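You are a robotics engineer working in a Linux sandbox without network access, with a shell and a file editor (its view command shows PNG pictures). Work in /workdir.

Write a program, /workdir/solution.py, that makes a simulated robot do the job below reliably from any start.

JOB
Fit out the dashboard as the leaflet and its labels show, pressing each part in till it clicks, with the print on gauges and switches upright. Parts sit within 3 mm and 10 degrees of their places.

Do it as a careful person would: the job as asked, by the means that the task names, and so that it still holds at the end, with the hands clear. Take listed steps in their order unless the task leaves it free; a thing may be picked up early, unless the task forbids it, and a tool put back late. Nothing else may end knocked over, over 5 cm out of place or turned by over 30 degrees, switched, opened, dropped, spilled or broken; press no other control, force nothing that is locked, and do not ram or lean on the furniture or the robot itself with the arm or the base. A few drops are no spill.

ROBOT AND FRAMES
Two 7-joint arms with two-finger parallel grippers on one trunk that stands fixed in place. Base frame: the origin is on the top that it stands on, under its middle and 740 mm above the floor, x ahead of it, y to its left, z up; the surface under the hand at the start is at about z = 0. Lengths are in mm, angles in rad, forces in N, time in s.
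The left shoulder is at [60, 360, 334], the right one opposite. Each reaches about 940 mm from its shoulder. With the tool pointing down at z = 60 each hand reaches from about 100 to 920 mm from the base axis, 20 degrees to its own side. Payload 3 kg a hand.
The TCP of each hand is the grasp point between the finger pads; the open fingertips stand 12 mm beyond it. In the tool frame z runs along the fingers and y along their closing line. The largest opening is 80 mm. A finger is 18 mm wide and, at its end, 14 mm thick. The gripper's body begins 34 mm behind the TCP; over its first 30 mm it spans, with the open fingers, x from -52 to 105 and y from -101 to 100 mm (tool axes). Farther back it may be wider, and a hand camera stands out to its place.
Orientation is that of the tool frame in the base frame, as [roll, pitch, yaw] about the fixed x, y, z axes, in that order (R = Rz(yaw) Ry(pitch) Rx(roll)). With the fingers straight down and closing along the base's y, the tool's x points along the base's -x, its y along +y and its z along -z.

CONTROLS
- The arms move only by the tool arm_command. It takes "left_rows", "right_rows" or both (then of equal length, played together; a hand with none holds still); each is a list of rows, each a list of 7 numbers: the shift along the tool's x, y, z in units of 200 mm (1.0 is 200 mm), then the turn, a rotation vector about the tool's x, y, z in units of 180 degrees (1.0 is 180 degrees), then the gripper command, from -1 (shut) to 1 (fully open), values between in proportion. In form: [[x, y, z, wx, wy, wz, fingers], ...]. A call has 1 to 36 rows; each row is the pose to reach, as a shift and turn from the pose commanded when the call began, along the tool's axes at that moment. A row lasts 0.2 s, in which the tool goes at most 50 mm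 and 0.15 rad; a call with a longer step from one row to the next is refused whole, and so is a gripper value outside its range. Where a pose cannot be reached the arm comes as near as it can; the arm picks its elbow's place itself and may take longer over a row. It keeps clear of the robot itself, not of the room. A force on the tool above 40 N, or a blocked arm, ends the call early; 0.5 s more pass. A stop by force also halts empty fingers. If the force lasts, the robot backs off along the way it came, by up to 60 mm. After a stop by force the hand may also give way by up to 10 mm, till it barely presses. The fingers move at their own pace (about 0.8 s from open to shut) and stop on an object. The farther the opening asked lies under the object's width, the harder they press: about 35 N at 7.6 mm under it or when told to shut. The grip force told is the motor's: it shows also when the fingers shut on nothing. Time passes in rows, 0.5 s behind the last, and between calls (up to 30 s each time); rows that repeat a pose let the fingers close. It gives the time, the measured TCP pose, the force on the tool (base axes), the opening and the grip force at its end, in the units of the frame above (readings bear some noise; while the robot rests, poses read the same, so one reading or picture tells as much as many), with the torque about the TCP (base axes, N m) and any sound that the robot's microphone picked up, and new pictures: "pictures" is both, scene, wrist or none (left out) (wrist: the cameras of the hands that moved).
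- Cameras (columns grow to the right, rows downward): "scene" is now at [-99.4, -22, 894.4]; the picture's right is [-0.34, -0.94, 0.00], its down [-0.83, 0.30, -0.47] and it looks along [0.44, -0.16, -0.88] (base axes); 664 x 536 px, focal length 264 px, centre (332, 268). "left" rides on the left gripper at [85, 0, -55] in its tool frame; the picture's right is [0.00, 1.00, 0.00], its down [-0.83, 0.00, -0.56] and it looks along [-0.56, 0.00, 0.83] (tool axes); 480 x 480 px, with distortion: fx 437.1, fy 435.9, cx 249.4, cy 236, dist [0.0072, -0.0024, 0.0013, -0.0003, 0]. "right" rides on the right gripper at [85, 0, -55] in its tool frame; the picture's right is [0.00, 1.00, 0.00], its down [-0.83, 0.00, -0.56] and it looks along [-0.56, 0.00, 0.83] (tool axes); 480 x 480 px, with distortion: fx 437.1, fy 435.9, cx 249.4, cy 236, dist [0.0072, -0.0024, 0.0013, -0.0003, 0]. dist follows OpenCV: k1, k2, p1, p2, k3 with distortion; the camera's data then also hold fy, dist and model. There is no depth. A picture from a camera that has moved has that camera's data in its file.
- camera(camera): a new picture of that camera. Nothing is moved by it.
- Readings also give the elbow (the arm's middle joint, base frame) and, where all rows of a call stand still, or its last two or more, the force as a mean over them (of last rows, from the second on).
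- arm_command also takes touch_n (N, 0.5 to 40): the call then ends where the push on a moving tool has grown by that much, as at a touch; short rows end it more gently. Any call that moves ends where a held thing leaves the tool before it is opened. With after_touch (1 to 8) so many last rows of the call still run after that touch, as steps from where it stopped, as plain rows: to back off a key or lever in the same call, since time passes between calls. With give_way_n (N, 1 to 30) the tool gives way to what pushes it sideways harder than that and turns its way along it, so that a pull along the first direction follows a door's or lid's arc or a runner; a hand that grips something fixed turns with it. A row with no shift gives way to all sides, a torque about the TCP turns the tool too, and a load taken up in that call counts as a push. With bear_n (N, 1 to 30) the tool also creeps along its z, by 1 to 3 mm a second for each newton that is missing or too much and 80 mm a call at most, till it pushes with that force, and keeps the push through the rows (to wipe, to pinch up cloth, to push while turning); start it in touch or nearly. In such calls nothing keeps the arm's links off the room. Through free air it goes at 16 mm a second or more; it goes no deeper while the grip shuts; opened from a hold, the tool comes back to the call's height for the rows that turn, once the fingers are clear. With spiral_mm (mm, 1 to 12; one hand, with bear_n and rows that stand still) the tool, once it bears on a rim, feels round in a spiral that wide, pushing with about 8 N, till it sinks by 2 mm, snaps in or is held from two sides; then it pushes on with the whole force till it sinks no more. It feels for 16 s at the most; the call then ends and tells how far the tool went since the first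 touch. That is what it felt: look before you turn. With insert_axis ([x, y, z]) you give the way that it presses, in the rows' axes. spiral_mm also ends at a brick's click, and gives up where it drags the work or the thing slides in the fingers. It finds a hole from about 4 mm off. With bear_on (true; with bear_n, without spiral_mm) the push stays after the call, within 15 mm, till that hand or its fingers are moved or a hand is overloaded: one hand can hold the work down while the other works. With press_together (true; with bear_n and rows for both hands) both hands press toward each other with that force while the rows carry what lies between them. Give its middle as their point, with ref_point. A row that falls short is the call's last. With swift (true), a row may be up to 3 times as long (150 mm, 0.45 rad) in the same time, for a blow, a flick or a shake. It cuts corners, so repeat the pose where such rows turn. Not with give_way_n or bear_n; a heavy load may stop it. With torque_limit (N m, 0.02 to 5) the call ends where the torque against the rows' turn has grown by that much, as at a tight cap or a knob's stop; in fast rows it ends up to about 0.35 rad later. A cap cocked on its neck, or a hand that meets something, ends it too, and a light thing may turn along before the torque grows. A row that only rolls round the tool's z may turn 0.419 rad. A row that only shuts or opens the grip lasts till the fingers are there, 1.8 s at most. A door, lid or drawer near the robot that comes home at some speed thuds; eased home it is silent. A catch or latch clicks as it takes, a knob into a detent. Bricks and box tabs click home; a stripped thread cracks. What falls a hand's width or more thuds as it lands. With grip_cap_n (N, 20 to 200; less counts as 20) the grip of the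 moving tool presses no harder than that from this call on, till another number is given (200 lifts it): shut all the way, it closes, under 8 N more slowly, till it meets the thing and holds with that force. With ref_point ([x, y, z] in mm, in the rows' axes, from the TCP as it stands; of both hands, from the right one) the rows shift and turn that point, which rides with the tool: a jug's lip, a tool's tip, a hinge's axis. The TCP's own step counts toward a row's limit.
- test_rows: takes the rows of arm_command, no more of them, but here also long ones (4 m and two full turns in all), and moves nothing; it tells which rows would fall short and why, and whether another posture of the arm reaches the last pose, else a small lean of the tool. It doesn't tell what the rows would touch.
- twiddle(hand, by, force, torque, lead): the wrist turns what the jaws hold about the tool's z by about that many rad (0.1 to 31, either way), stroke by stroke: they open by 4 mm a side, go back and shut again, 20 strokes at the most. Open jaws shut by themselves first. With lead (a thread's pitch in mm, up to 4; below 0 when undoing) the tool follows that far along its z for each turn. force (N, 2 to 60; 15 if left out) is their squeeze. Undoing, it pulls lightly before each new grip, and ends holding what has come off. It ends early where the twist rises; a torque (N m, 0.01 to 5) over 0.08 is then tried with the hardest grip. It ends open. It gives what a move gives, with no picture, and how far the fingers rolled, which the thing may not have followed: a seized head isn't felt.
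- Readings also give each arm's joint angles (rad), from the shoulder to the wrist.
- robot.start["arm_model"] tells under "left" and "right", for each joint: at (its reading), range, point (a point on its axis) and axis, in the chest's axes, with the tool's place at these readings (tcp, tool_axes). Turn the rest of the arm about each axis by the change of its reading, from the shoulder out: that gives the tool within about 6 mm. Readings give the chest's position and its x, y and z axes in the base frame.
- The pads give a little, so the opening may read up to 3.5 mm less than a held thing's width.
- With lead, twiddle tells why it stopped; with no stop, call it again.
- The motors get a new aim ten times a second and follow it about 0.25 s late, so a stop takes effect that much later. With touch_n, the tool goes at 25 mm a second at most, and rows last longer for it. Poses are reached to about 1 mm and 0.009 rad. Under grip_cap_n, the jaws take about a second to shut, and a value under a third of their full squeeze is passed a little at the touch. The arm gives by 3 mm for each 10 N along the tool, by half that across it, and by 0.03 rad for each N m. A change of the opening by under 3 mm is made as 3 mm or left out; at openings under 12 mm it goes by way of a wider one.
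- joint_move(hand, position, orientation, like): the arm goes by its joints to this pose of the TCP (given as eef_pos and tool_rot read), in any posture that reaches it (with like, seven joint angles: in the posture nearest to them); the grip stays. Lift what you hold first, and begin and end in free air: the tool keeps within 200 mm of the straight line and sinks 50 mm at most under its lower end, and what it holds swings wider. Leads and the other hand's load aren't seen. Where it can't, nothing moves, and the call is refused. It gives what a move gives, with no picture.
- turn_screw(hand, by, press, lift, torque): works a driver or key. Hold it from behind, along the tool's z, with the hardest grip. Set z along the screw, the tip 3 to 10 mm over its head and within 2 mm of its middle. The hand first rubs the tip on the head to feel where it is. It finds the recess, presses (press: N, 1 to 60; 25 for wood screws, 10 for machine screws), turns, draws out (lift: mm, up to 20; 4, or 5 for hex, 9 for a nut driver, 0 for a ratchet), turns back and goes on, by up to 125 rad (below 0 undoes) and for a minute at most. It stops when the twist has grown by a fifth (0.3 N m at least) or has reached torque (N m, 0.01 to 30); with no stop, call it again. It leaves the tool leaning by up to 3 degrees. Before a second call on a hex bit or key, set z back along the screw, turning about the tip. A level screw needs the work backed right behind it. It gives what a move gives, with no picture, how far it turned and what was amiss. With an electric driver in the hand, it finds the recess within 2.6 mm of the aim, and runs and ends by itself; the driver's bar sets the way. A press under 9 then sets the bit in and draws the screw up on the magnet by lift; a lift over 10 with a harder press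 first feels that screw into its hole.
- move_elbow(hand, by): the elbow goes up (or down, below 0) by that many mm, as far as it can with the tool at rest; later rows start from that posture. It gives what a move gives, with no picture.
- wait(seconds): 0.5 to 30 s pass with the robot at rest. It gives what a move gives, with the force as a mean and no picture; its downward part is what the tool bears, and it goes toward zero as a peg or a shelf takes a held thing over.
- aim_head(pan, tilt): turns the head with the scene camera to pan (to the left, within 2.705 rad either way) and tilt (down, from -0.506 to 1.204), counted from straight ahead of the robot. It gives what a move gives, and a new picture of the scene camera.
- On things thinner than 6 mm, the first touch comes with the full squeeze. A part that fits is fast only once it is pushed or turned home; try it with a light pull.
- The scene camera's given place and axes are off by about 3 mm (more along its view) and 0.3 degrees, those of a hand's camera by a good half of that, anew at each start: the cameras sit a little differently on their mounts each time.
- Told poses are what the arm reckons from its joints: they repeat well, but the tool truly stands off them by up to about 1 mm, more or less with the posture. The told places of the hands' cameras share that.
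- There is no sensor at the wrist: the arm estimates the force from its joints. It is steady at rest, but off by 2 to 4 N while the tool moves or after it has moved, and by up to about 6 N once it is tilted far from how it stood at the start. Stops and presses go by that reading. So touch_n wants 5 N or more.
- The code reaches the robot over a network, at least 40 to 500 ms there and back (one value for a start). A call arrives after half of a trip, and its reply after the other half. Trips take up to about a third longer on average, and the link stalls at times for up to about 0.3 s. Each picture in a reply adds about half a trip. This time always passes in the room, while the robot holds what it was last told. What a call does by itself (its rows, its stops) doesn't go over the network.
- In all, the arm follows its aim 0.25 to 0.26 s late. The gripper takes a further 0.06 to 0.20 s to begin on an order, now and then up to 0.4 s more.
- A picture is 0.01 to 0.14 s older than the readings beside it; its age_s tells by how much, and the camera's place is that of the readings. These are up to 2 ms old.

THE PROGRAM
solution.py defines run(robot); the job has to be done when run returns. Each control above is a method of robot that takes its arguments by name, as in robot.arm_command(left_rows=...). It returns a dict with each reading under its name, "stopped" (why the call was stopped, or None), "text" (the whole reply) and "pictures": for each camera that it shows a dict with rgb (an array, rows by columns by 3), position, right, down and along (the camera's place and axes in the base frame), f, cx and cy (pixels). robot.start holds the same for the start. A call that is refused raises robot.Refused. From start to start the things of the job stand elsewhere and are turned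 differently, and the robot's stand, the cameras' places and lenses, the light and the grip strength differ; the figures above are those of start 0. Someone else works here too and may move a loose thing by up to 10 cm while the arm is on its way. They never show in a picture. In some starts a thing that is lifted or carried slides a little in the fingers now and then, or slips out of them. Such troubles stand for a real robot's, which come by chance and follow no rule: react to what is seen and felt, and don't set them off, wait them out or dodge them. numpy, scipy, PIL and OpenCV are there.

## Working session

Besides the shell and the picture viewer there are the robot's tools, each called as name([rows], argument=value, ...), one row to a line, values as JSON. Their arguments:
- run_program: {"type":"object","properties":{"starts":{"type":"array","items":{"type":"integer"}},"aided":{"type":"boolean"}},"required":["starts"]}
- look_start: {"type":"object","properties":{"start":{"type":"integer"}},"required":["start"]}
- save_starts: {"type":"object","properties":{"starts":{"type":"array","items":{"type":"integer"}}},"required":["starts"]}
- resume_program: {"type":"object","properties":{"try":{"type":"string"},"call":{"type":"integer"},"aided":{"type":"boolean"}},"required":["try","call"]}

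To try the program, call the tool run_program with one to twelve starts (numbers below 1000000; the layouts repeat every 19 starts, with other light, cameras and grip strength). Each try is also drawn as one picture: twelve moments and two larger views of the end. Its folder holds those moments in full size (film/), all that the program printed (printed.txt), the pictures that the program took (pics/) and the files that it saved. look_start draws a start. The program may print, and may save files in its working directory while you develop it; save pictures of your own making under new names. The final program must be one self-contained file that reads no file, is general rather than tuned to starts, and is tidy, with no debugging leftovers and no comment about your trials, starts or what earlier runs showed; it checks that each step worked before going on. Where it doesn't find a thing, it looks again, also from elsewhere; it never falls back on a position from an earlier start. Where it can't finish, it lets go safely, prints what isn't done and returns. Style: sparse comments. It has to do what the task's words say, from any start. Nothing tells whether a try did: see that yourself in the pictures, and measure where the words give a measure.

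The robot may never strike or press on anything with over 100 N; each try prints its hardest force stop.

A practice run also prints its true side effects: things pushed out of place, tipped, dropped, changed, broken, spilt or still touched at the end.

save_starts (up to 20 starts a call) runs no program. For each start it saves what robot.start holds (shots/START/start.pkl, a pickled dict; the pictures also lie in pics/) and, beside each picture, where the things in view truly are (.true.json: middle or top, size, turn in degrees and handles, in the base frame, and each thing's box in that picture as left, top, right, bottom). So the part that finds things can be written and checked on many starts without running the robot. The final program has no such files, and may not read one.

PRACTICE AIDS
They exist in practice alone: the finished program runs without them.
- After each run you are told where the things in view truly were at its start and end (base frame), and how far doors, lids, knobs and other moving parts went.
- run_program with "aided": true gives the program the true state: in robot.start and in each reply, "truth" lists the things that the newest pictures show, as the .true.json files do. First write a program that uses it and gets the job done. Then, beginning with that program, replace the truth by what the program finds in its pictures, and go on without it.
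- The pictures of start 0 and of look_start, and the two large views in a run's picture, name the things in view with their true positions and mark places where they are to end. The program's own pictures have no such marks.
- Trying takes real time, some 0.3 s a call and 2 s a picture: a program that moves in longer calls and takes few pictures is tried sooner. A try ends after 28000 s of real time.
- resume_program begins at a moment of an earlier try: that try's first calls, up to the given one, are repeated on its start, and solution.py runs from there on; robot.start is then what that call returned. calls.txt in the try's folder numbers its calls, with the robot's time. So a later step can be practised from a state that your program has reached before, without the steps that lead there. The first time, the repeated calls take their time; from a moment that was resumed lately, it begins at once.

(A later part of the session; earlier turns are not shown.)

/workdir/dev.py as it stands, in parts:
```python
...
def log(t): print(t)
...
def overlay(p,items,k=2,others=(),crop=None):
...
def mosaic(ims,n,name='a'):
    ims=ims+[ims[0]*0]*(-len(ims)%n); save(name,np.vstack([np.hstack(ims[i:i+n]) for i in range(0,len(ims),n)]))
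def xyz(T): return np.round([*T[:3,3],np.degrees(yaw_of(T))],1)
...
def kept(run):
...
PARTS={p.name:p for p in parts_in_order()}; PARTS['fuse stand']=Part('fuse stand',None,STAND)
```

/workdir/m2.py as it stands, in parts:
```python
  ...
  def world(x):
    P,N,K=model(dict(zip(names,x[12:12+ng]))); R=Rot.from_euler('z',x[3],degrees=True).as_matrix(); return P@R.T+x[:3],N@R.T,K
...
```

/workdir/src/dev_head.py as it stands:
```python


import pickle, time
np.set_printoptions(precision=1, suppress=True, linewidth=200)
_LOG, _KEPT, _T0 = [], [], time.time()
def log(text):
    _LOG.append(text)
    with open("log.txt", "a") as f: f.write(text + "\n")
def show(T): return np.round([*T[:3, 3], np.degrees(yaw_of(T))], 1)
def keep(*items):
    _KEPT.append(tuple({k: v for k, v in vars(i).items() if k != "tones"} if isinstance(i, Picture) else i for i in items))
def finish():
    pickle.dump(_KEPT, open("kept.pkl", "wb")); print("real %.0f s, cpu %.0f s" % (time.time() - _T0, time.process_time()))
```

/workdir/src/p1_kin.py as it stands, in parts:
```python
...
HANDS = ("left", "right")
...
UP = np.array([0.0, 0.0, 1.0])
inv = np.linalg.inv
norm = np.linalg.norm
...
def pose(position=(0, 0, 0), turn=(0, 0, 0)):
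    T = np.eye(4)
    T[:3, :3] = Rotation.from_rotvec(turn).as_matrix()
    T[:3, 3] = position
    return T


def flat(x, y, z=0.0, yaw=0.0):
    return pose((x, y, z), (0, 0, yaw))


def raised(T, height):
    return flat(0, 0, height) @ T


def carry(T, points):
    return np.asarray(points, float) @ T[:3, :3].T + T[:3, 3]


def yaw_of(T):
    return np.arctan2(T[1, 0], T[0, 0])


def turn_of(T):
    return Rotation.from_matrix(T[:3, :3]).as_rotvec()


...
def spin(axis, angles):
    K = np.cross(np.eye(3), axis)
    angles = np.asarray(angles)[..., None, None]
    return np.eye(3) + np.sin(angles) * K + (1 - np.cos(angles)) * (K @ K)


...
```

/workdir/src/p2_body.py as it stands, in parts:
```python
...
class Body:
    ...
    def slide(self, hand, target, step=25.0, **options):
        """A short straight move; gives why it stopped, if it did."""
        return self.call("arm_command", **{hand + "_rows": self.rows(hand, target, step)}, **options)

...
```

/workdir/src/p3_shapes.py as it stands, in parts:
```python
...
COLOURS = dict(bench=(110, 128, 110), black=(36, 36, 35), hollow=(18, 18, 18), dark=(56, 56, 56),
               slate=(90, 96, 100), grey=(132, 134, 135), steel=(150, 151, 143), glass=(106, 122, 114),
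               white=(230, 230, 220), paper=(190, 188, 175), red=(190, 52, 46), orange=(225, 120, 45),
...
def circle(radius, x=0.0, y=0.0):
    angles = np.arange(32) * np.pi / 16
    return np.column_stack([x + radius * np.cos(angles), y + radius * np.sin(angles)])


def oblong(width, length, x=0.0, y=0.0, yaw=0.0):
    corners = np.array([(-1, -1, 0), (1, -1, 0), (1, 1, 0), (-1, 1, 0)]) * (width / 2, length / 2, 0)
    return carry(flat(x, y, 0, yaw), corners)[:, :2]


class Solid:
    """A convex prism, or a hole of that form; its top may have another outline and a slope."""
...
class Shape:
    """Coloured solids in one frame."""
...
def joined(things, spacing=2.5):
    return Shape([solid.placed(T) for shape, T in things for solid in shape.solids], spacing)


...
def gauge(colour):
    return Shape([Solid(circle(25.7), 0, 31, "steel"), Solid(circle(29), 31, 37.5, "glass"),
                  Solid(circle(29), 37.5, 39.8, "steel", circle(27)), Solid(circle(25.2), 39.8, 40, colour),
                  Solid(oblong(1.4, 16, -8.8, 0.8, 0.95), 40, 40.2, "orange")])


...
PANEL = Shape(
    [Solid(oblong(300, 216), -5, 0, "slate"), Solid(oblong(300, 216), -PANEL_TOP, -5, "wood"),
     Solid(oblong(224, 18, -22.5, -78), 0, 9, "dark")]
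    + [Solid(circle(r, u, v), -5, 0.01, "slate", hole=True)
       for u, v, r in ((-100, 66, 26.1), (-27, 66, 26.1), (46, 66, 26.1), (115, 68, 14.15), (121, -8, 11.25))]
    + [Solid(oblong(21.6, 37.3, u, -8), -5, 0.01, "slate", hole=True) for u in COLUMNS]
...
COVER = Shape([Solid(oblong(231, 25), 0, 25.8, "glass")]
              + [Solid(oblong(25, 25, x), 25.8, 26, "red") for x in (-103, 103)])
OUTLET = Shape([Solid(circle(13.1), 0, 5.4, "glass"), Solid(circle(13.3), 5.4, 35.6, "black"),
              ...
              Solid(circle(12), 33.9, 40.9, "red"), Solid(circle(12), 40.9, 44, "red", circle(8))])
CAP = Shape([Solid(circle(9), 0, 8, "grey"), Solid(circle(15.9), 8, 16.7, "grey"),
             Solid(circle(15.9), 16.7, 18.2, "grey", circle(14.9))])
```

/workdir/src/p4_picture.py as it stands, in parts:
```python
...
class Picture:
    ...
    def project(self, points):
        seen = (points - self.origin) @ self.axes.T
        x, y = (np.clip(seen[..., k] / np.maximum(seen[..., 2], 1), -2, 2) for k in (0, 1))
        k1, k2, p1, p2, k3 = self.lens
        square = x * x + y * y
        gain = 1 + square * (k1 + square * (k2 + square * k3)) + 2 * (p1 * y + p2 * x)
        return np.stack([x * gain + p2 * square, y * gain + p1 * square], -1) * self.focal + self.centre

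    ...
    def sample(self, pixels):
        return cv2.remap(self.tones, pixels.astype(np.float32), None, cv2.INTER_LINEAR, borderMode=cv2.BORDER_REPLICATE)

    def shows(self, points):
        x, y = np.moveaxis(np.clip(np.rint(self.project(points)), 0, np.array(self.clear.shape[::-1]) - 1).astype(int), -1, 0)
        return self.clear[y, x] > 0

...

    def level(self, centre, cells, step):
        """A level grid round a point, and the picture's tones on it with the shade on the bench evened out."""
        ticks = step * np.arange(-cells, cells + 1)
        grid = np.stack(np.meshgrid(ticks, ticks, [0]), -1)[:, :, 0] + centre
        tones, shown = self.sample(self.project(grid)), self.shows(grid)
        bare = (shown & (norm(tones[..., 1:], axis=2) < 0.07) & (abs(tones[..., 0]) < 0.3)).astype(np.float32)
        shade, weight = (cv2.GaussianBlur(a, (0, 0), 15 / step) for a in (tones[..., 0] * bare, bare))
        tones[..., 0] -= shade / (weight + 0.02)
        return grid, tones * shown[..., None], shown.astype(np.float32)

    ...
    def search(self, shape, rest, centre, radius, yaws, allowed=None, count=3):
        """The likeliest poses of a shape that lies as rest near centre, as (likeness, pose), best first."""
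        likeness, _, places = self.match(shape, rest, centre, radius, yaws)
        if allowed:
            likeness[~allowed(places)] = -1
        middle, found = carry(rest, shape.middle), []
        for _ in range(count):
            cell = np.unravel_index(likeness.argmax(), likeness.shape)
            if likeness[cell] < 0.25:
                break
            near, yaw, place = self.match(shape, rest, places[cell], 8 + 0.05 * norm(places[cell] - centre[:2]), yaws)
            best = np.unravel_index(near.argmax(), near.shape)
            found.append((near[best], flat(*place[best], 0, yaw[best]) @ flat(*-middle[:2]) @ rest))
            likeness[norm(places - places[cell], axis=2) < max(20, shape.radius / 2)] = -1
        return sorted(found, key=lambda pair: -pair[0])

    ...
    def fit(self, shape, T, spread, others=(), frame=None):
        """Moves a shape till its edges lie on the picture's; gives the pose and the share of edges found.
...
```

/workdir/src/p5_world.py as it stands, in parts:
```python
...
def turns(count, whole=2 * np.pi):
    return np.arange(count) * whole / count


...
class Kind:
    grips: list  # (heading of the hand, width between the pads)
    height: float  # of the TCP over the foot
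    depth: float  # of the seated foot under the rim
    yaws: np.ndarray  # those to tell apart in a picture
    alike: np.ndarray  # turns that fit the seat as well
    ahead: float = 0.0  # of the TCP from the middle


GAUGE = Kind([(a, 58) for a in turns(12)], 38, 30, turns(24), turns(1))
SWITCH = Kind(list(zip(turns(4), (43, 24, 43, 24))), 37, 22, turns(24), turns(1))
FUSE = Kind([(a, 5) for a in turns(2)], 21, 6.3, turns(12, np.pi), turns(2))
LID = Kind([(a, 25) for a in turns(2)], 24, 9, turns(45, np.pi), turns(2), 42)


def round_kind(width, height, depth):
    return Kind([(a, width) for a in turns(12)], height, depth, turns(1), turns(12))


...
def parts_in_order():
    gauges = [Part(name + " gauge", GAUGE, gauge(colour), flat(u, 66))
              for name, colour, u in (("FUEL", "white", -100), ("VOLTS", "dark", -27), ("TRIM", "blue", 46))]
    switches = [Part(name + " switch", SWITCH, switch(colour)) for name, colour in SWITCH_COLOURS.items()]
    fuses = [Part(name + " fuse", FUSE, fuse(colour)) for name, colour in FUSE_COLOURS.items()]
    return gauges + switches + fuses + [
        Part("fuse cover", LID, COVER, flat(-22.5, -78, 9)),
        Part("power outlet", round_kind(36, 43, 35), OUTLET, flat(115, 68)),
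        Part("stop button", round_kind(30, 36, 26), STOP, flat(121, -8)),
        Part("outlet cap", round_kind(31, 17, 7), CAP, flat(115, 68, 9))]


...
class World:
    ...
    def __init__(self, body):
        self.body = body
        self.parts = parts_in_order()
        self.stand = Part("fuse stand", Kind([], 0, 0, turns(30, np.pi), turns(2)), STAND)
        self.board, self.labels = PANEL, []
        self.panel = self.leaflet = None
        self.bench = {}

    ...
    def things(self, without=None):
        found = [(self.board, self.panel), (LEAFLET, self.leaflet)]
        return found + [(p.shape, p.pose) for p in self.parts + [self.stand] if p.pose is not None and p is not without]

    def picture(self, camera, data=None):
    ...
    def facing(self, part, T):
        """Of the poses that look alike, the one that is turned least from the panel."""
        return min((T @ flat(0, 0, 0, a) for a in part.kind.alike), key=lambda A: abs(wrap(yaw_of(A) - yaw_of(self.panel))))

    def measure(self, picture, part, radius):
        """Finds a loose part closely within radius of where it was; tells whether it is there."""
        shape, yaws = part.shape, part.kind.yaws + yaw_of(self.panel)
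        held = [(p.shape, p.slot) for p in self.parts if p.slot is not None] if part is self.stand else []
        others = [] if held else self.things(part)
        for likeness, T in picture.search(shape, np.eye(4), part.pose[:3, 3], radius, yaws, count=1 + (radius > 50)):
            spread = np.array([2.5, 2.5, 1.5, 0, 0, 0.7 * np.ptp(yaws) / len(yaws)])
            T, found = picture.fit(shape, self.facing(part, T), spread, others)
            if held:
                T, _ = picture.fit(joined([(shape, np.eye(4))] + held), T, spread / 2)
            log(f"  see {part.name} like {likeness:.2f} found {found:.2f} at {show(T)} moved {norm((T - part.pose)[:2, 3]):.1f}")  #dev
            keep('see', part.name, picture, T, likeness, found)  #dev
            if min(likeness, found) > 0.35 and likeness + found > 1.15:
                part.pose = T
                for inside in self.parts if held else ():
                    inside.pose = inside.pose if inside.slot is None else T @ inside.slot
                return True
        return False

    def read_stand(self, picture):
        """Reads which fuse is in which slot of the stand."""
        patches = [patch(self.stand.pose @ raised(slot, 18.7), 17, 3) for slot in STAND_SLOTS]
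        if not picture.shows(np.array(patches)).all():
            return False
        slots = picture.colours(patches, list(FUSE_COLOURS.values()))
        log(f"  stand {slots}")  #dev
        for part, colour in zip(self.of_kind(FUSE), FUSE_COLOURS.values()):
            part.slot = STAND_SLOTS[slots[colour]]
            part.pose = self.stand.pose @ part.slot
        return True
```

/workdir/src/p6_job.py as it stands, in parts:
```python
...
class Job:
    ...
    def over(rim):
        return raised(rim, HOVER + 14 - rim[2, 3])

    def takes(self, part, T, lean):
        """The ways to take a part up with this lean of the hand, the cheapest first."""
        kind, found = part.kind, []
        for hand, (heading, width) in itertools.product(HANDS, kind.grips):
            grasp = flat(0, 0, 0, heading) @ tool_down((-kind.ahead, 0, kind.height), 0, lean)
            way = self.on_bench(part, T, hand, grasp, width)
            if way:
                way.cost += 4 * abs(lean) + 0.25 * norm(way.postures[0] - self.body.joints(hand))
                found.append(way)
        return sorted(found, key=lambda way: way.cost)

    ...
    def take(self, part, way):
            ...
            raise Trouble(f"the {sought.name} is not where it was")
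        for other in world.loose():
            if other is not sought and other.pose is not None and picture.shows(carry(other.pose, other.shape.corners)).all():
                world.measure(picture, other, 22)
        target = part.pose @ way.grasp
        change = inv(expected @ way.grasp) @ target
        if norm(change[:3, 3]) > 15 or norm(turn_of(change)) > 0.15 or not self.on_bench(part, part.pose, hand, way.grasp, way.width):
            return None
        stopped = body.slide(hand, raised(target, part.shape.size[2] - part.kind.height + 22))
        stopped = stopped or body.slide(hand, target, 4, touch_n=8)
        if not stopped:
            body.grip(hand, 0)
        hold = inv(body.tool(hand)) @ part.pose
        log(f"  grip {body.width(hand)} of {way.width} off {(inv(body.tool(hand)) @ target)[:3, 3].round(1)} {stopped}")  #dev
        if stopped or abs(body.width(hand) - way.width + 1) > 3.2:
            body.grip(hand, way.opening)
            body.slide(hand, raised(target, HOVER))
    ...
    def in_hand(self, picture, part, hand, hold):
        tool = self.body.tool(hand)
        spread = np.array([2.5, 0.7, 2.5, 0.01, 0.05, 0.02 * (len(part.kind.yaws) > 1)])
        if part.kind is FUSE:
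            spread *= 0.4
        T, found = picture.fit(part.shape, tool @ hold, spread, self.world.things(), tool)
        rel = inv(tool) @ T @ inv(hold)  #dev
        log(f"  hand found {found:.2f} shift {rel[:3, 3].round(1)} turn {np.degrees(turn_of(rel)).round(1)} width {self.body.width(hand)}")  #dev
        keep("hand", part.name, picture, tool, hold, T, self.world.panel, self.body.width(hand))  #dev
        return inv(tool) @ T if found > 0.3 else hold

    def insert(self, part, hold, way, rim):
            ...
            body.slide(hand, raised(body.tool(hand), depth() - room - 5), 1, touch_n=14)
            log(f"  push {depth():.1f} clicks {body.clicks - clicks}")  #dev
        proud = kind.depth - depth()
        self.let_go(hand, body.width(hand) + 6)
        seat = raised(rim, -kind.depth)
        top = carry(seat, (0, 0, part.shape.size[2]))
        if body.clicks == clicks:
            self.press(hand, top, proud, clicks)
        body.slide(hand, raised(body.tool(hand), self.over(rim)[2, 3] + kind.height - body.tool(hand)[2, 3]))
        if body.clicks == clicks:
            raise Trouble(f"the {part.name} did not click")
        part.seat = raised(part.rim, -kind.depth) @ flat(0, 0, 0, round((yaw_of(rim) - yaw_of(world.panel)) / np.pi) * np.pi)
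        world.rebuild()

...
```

View /workdir/v/a.png

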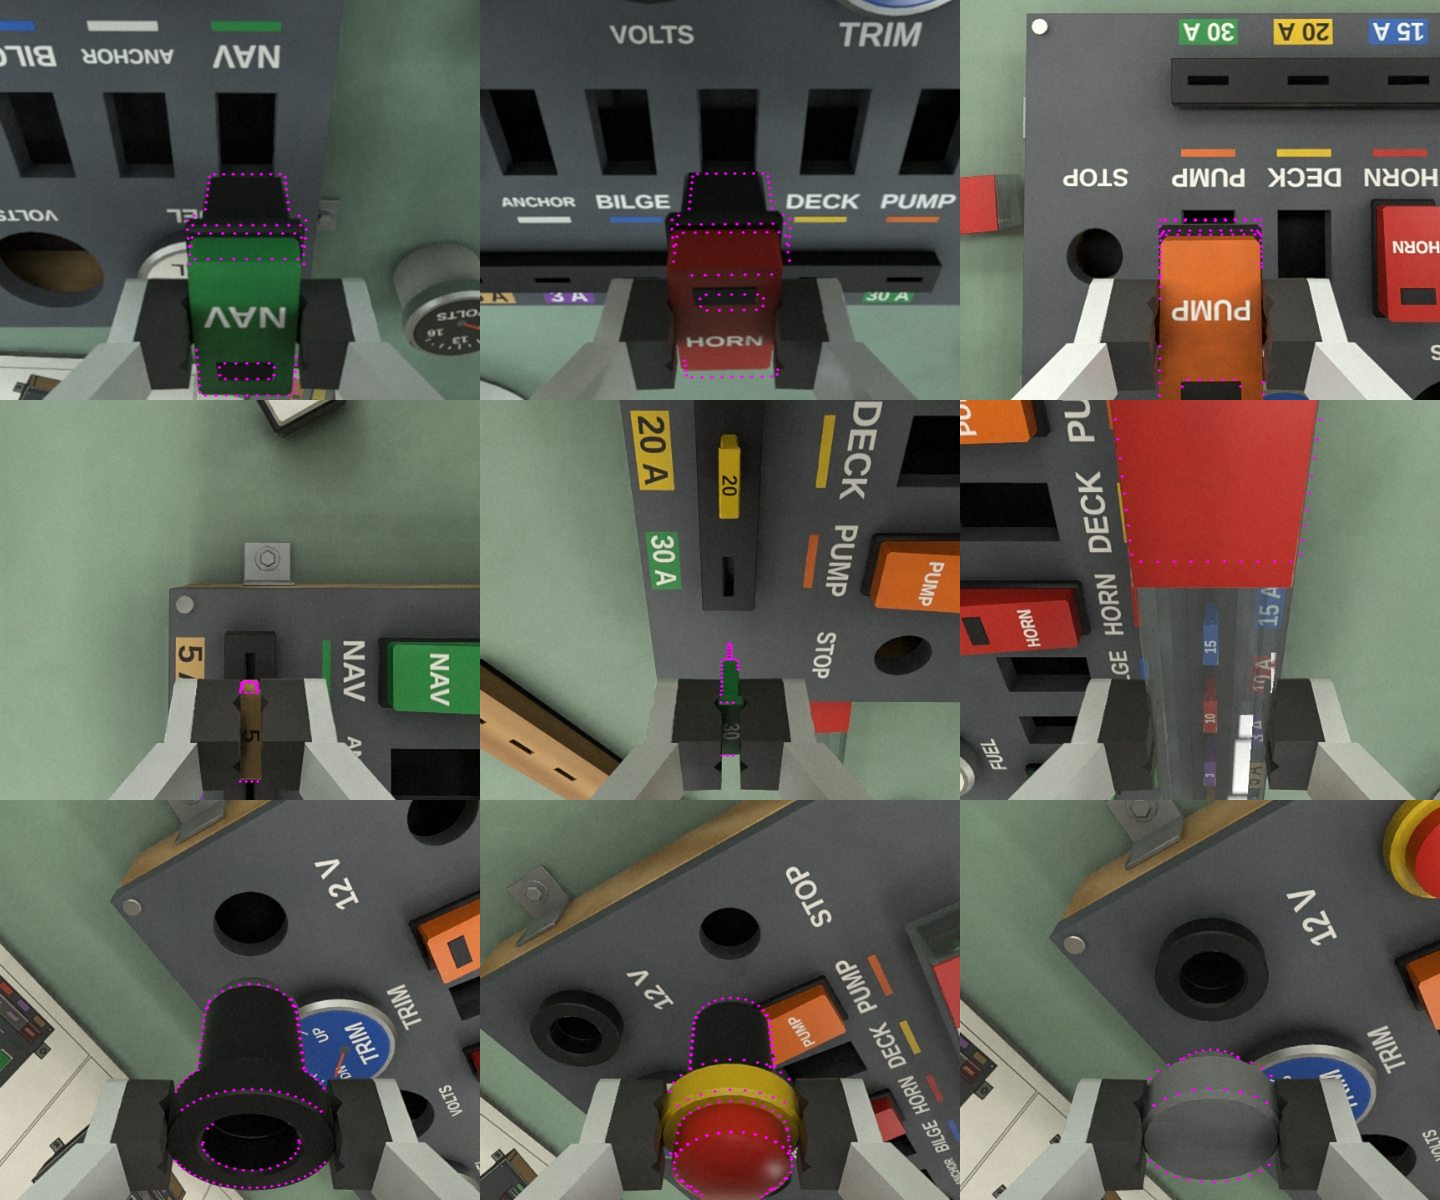

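```bash
cd /workdir && cat > e.py <<'E'
from dev import *
K=kept('014')
H=[k for k in K if k[0]=='hand' and 'cap' in k[1]][0]; S=[k for k in K if k[0]=='see' and 'cap' in k[1]]
for r in (14.7,15,15.3,15.6,15.9):
  for h in (17,18.2):
    C=Shape([Solid(circle(9), 0, 8, "grey"), Solid(circle(r), 8, h-1.5, "grey"), Solid(circle(r), h-1.5, h, "grey", circle(r-1))])
    out=[]
    for k in S:
        T,f=k[2].fit(C,k[3],np.array([2.5,2.5,1.5,0,0,0])); out+=[xyz(T)[:3],round(f,2)]
    _,name,p,tool,hold,T0,panel,w=H
    hold=hold@inv(S[-1][3])@T
    T,f=p.fit(C,tool@hold,np.array([2.5,.7,2.5,.01,.05,0]),[(PANEL,panel)],tool)
    print(r,h,*out,(inv(tool)@T@inv(hold))[:3,3],round(f,2))
ims=[overlay(k[2],[(PARTS[k[1]].shape,k[3])],3,crop=240) for k in S]
k=[k for k in K if k[0]=='see' and 'cover' in k[1]][0]; ims.append(overlay(k[2],[(COVER,k[3])],1))
mosaic(ims,3)
E
python e.py
```

```text
14.7 17 [ 731.5 -515.2    6.6] 0.47 [ 732.5 -515.2    6.7] 0.6 [0.7 0.1 3. ] 0.65
14.7 18.2 [ 731.4 -516.3    8.2] 0.85 [ 732.6 -515.6    6.7] 0.81 [-2.9 -0.   6. ] 0.73
15 17 [ 731.3 -515.5    7.9] 0.9 [ 732.4 -514.8    6.5] 0.86 [-0.1  0.1  3.7] 0.65
15 18.2 [ 731.2 -515.2    6.3] 0.87 [ 732.3 -514.6    5.3] 0.94 [-3.2 -0.   5.4] 0.68
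15.3 17 [ 731.1 -514.2    5.8] 0.91 [ 732.1 -513.6    4.7] 0.9 [-0.3  0.1  2.7] 0.66
15.3 18.2 [ 731.1 -513.9    4.3] 0.94 [ 732.  -513.4    3.3] 0.95 [-3.1  0.   4.3] 0.7
15.6 17 [ 730.9 -512.9    3.7] 0.94 [ 731.7 -512.3    2.7] 0.91 [-0.5  0.1  1.6] 0.67
15.6 18.2 [ 730.9 -512.7    2.2] 0.95 [ 731.6 -512.2    1.4] 0.97 [-3.3 -0.   3.4] 0.71
15.9 17 [ 730.7 -511.7    1.6] 0.94 [ 731.4 -511.1    0.7] 0.92 [-0.5  0.2  0.5] 0.63
15.9 18.2 [ 730.7 -511.4    0.1] 0.96 [ 731.3 -511.    -0.5] 0.98 [-3.3  0.   2.3] 0.71
```

View /workdir/v/a.png

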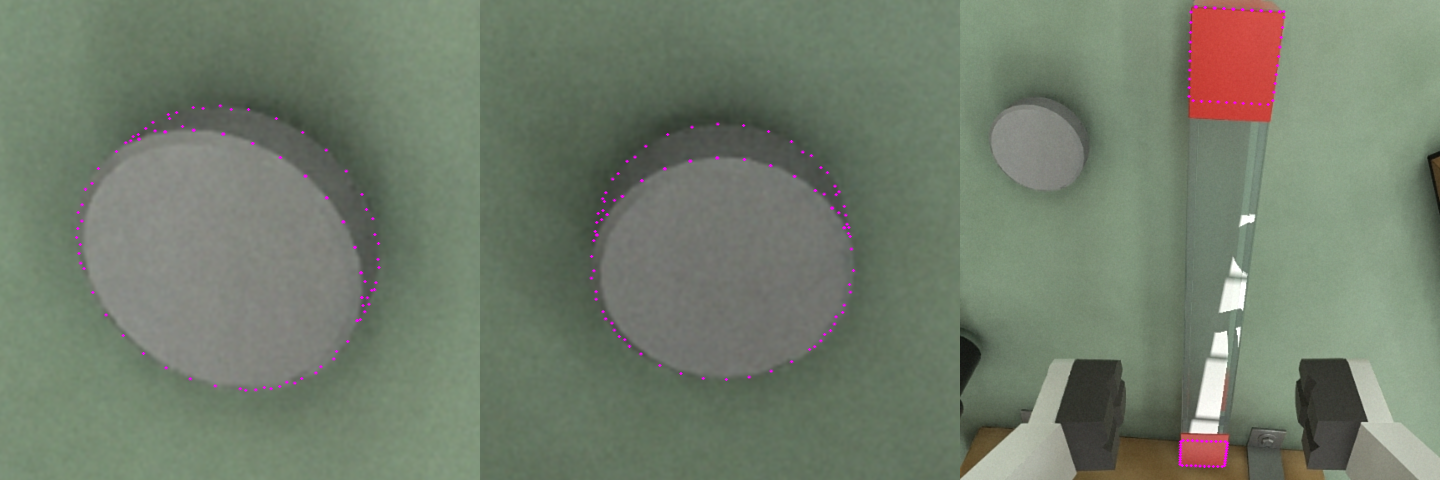

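```bash
cd /workdir && python - <<'E'
def sub(p,*pairs):
    s=open(p).read()
    for a,b in pairs:
        assert s.count(a)==1,(p,a,s.count(a))
        s=s.replace(a,b)
    open(p,'w').write(s)
sub('src/p3_shapes.py',
("""Solid(circle(25.2), 39.8, 40, colour),
                  Solid(oblong(1.4, 16, -8.8, 0.8, 0.95), 40, 40.2, "orange")])""","""Solid(circle(25.2), 39.8, 40, colour)])"""),
("slate=(90, 96, 100),","dial=(76, 76, 73), slate=(90, 96, 100),"),
("""Solid(oblong(25, 25, x), 25.8, 26, "red") for x in (-103, 103)""","""Solid(oblong(30, 25, x), 25.8, 26, "red") for x in (-100.5, 100.5)"""),
("""CAP = Shape([Solid(circle(9), 0, 8, "grey"), Solid(circle(15.9), 8, 16.7, "grey"),
             Solid(circle(15.9), 16.7, 18.2, "grey", circle(14.9))])""",
"""CAP = Shape([Solid(circle(9), 0, 8, "grey"), Solid(circle(16), 8, 15.8, "grey"),
             Solid(circle(16), 15.8, 17.2, "grey", circle(15))])
NEEDLE = carry(flat(0, -5.7, 40, 2.53), np.outer(np.arange(5, 21), (1, 0, 0)))"""))
sub('src/p4_picture.py',
("""    def level(self, centre""","""    def needle(self, T):
        \"\"\"The pose of a gauge, turned so that its red needle lies as in the picture; None if that is hidden.\"\"\"
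        yaws = np.radians(np.arange(360))
        points = carry(T, NEEDLE @ spin(UP, yaws).swapaxes(1, 2))
        red = self.sample(self.project(points))[..., 1]
        red = np.clip((red - np.median(red, 0)) * self.shows(points), 0, 0.6).mean(1)
        peak = np.maximum(red - 0.6 * red.max(), 0)
        return T @ flat(0, 0, 0, np.angle(peak @ np.exp(1j * yaws))) if red.max() > 0.08 else None

    def level(self, centre"""),
("< max(20, shape.radius / 2)] = -1","< max(12, shape.radius / 3)] = -1"))
sub('src/p5_world.py',
("""    grips: list  # (heading of the hand, width between the pads)
    height: float  # of the TCP over the foot
""","""    grips: list  # (heading of the hand, width between the pads, height of the TCP over the foot)
"""),
("""GAUGE = Kind([(a, 58) for a in turns(12)], 38, 30, turns(24), turns(1))
SWITCH = Kind(list(zip(turns(4), (43, 24, 43, 24))), 37, 22, turns(24), turns(1))
FUSE = Kind([(a, 5) for a in turns(2)], 21, 6.3, turns(12, np.pi), turns(2))
LID = Kind([(a, 25) for a in turns(2)], 24, 9, turns(45, np.pi), turns(2), 42)
""","""GAUGE = Kind([(a, 58, 38) for a in turns(12)], 30, turns(1), turns(1))
SWITCH = Kind([(a + across, width, height) for a in turns(2) for across, width, height in
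               ((0, 46.6, 32), (np.pi / 2, 24.4, 32), (np.pi / 2, 22.3, 39.5))], 22, turns(24), turns(1))
FUSE = Kind([(a, 5, 21) for a in turns(2)], 6.3, turns(12, np.pi), turns(2))
LID = Kind([(a, 25.5, 24) for a in turns(2)], 9, turns(45, np.pi), turns(2), 42)
"""),
("Kind([(a, width) for a in turns(12)], height, depth,","Kind([(a, width, height) for a in turns(12)], depth,"),
('Kind([], 0, 0, turns(30','Kind([], 0, turns(30'),
('("VOLTS", "dark", -27)','("VOLTS", "dial", -27)'),
('round_kind(31, 17, 7)','round_kind(30, 17, 7)'))
s=open('src/p5_world.py').read()
a=s.index("    def measure("); b=s.index("    def read_stand(")
s=s[:a]+'''    def measure(self, picture, part, radius):
        """Finds a loose part closely within radius of where it was; tells whether it is there."""
        shape, yaws = part.shape, part.kind.yaws + yaw_of(self.panel)
        held = [(p.shape, p.slot) for p in self.parts if p.slot is not None] if part is self.stand else []
        others = [] if held else self.things(part)
        spread = np.array([2.5, 2.5, 1.5, 0, 0, 0.7 * np.ptp(yaws) / len(yaws)])
        for likeness, T in picture.search(shape, np.eye(4), part.pose[:3, 3], radius, yaws):
            T, found = picture.fit(shape, self.facing(part, T), spread, others)
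            if held:
                T, _ = picture.fit(joined([(shape, np.eye(4))] + held), T, spread / 2)
            log(f"  see {part.name} like {likeness:.2f} found {found:.2f} at {show(T)} moved {norm((T - part.pose)[:2, 3]):.1f}")  #dev
            keep('see', part.name, picture, T, likeness, found)  #dev
            if part.kind is GAUGE:
                T = picture.needle(T)
            if T is not None and min(likeness, found) > 0.4 and likeness + found > 1.2:
                part.pose = T
                for inside in self.parts if held else ():
                    inside.pose = inside.pose if inside.slot is None else T @ inside.slot
                return True
        return False

'''+s[b:]
open('src/p5_world.py','w').write(s)
sub('src/p6_job.py',
("for hand, (heading, width) in itertools.product(HANDS, kind.grips):","for hand, (heading, width, height) in itertools.product(HANDS, kind.grips):"),
("(-kind.ahead, 0, kind.height)","(-kind.ahead, 0, height)"),
("body.slide(hand, raised(target, part.shape.size[2] - part.kind.height + 22))","body.slide(hand, raised(target, 62 - target[2, 3]))"),
("self.over(rim)[2, 3] + kind.height - body.tool(hand)[2, 3]","self.over(rim)[2, 3] + 30 - body.tool(hand)[2, 3]"),
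("""        spread = np.array([2.5, 0.7, 2.5, 0.01, 0.05, 0.02 * (len(part.kind.yaws) > 1)])
        if part.kind is FUSE:
            spread *= 0.4
        T, found = picture.fit(part.shape, tool @ hold, spread, self.world.things(), tool)
""","""        (T, found), (slid, better) = (picture.fit(part.shape, tool @ hold, np.array(spread), self.world.things(), tool)
                                      for spread in ((0.6, 0.7, 0.6, 0.005, 0.01, 0.005), (3, 1, 3, 0.01, 0.08, 0.01)))
        rel = inv(tool) @ slid @ inv(hold)  #dev
        log(f"  slid found {better:.2f} shift {rel[:3, 3].round(1)} turn {np.degrees(turn_of(rel)).round(1)}")  #dev
        if better > found + 0.15:
            T, found = slid, better
        if part.kind is GAUGE:
            T = T if picture.needle(T) is None else picture.needle(T)
"""))
E
cat > e.py <<'E'
from dev import *
K=kept('014')
ty={'FUEL gauge':(213,57,-62),'VOLTS gauge':(365,-52,-32),'TRIM gauge':(263,-12,-48)}
for k in K:
    if k[0]=='see' and 'gauge' in k[1] and norm(k[3][:2,3]-ty[k[1]][:2])<20:
        p=k[2]; sh=PARTS[k[1]].shape
        for l,T in p.search(sh,np.eye(4),np.array(ty[k[1]])+3.,22,turns(1)):
            T,f=p.fit(sh,T,np.array([2.5,2.5,1.5,0,0,0])); N=p.needle(T)
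            print(k[1],'%.2f %.2f'%(l,f),None if N is None else xyz(N))
        print()
    if k[0]=='hand' and 'gauge' in k[1]:
        print('hand',np.degrees(yaw_of(inv(k[5])@k[2].needle(k[5]))))
E
python e.py
```

```text
FUEL gauge 0.86 0.95 [214.4  56.7  -1.2 -61.5]
FUEL gauge 0.86 0.95 [214.4  56.7  -1.2 -61.5]
FUEL gauge 0.84 0.95 [214.4  56.7  -1.1 -61.5]

FUEL gauge 0.87 0.88 [214.2  56.6  -1.3 -60.2]
FUEL gauge 0.85 0.88 [214.2  56.6  -1.2 -60.3]
FUEL gauge 0.82 0.88 [214.2  56.6  -1.2 -60.2]

hand -1.8409331552439157
VOLTS gauge 0.55 0.89 [365.1 -52.4  -1.5 -29.8]
VOLTS gauge 0.52 0.89 [365.1 -52.4  -1.5 -29.8]
VOLTS gauge 0.48 0.90 [365.2 -52.4  -1.3 -30. ]

TRIM gauge 0.75 0.84 [262.  -12.2  -1.4 -42.5]
TRIM gauge 0.72 0.84 [262.4 -12.3  -1.1 -42.8]
TRIM gauge 0.69 0.84 [261.8 -12.1  -1.5 -42.3]

VOLTS gauge 0.54 0.18 None
VOLTS gauge 0.54 0.17 None
VOLTS gauge 0.53 0.90 [365.1 -52.6  -1.4 -31.1]

VOLTS gauge 0.54 0.18 None
VOLTS gauge 0.54 0.17 None
VOLTS gauge 0.53 0.90 [365.1 -52.6  -1.4 -31.1]

TRIM gauge 0.90 0.97 [263.7 -12.4  -1.8 -47. ]
TRIM gauge 0.86 0.96 [263.7 -12.4  -1.8 -47. ]
TRIM gauge 0.86 0.97 [263.7 -12.4  -1.8 -47. ]

TRIM gauge 0.89 0.95 [263.3 -12.1  -1.7 -46.8]
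TRIM gauge 0.86 0.95 [263.3 -12.1  -1.7 -46.8]
TRIM gauge 0.85 0.96 [263.3 -12.1  -1.7 -46.8]

TRIM gauge 0.89 0.96 [263.3 -12.1  -1.6 -46.4]
TRIM gauge 0.89 0.96 [263.3 -12.1  -1.6 -46.4]
TRIM gauge 0.86 0.96 [263.3 -12.1  -1.6 -46.4]

TRIM gauge 0.89 0.96 [263.6 -12.   -1.7 -46.8]
TRIM gauge 0.86 0.95 [263.6 -11.9  -1.8 -46.8]
TRIM gauge 0.86 0.95 [263.6 -12.   -1.8 -46.8]

hand -2.1084379896668515
```

```bash
cd /workdir && sed -i 's/flat(0, -5.7, 40, 2.53)/flat(0, -5.7, 40.8, 2.54)/' src/p3_shapes.py && cat > e.py <<'E'
from dev import *
K=kept('014')
last=None
for k in K:
    if k[0]=='see' and (k[5]>0.7 or 'VOLTS' in k[1] and norm(k[3][:2,3]-(365,-52))<20):
        p=k[2]; part=PARTS[k[1]]; sh=part.shape if 'VOLTS' not in k[1] else gauge('dark')
        if part.kind is None: continue
        yaws=part.kind.yaws-0.785; line=k[1]+' '
        for l,T in p.search(sh,np.eye(4),k[3][:3,3],22,yaws,count=1):
          for s in (2.5,6):
            T2,f=p.fit(sh,T,np.array([s,s,1.5,0,0,0.7*np.ptp(yaws)/len(yaws)]))
            if part.kind is GAUGE and f>.5: T2=p.needle(T2)
            line+=' %.2f %.2f %s'%(l,f,xyz(T2))
        print(line)
E
python e.py
```

```text
FUEL gauge  0.86 0.95 [214.4  56.7  -1.2 -61.8] 0.86 0.95 [214.4  56.7  -1.2 -61.8]
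FUEL gauge  0.86 0.88 [214.2  56.6  -1.3 -63.2] 0.86 0.88 [214.2  56.6  -1.3 -63.2]
VOLTS gauge  0.52 0.90 [365.  -52.4  -1.6 -33.3] 0.52 0.90 [365.  -52.4  -1.6 -33.3]
TRIM gauge  0.75 0.84 [261.9 -12.1  -1.5 -50.5] 0.75 0.84 [261.7 -12.1  -1.6 -50.4]
VOLTS gauge  0.53 0.11 [382.4 -47.1   0.2 -45. ] 0.53 0.91 [365.1 -52.6  -1.4 -33.8]
VOLTS gauge  0.53 0.11 [382.4 -47.1   0.2 -45. ] 0.53 0.91 [365.1 -52.6  -1.4 -33.8]
TRIM gauge  0.89 0.97 [263.7 -12.4  -1.8 -45.8] 0.89 0.97 [263.7 -12.4  -1.8 -45.8]
TRIM gauge  0.89 0.95 [263.3 -12.1  -1.7 -46.6] 0.89 0.95 [263.3 -12.1  -1.7 -46.6]
TRIM gauge  0.89 0.96 [263.3 -12.1  -1.6 -46.8] 0.89 0.96 [263.3 -12.1  -1.7 -46.8]
TRIM gauge  0.89 0.96 [263.6 -12.   -1.8 -46.6] 0.89 0.95 [263.6 -12.   -1.8 -46.6]
NAV switch  0.91 0.80 [ 310.8 -129.6   -0.8  -73.7] 0.91 0.81 [ 310.8 -129.6   -0.9  -73.6]
NAV switch  0.91 0.83 [ 310.7 -130.    -0.5  -73.4] 0.91 0.83 [ 310.8 -130.    -0.6  -73.4]
ANCHOR switch  0.95 0.85 [ 245.2 -168.8   -1.1  -15.7] 0.95 0.85 [ 245.2 -168.9   -1.1  -15.6]
ANCHOR switch  0.95 0.86 [ 244.7 -170.    -0.8  -15.9] 0.95 0.85 [ 244.7 -170.    -0.8  -15.9]
BILGE switch  0.91 0.87 [235.1 -99.3  -0.7 -38.9] 0.91 0.88 [235.1 -99.3  -0.8 -38.9]
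ANCHOR switch  0.95 0.88 [ 243.8 -171.7   -1.6  -15.7] 0.95 0.88 [ 243.9 -171.9   -1.8  -15.7]
BILGE switch  0.92 0.88 [ 234.1 -100.6   -0.7  -38.9] 0.92 0.88 [ 234.1 -100.7   -0.7  -38.9]
ANCHOR switch  0.95 0.87 [ 243.8 -171.6   -1.4  -15.7] 0.95 0.87 [ 243.9 -171.7   -1.5  -15.8]
HORN switch  0.90 0.90 [ 153.4 -174.9   -0.5  -21.8] 0.90 0.90 [ 153.3 -174.8   -0.5  -21.7]
HORN switch  0.90 0.89 [ 153.7 -174.8   -0.4  -22. ] 0.90 0.89 [ 153.7 -174.8   -0.4  -22. ]
DECK switch  0.94 0.84 [166.8 -28.9  -0.6 -20.5] 0.94 0.84 [166.8 -28.9  -0.6 -20.5]
DECK switch  0.94 0.86 [166.6 -28.6  -0.7 -20.4] 0.94 0.86 [166.6 -28.6  -0.7 -20.4]
DECK switch  0.94 0.86 [166.5 -29.2  -0.8 -20.1] 0.94 0.86 [166.5 -29.2  -0.8 -20.1]
PUMP switch  0.91 0.89 [  70.7 -131.1   -0.2  -19.5] 0.91 0.89 [  70.7 -131.1   -0.3  -19.5]
PUMP switch  0.93 0.88 [  71.2 -131.4   -0.1  -19.7] 0.93 0.88 [  71.2 -131.4   -0.1  -19.7]
fuse cover  0.88 0.86 [ 637.4 -516.8    0.1  -40.2] 0.88 0.83 [ 637.4 -516.8    0.1  -40.2]
outlet cap  0.93 0.97 [ 730.6 -511.1    0.3  -45. ] 0.93 0.97 [ 730.6 -511.1    0.3  -45. ]
power outlet  0.95 0.85 [ 683.4 -384.2   -1.6  -45. ] 0.95 0.85 [ 683.4 -384.2   -1.7  -45. ]
stop button  0.96 0.85 [ 845.  -391.4   -2.4  -45. ] 0.96 0.85 [ 845.  -391.4   -2.5  -45. ]
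outlet cap  0.93 0.97 [ 731.2 -510.7   -0.1  -45. ] 0.93 0.96 [ 731.2 -510.7   -0.1  -45. ]
```

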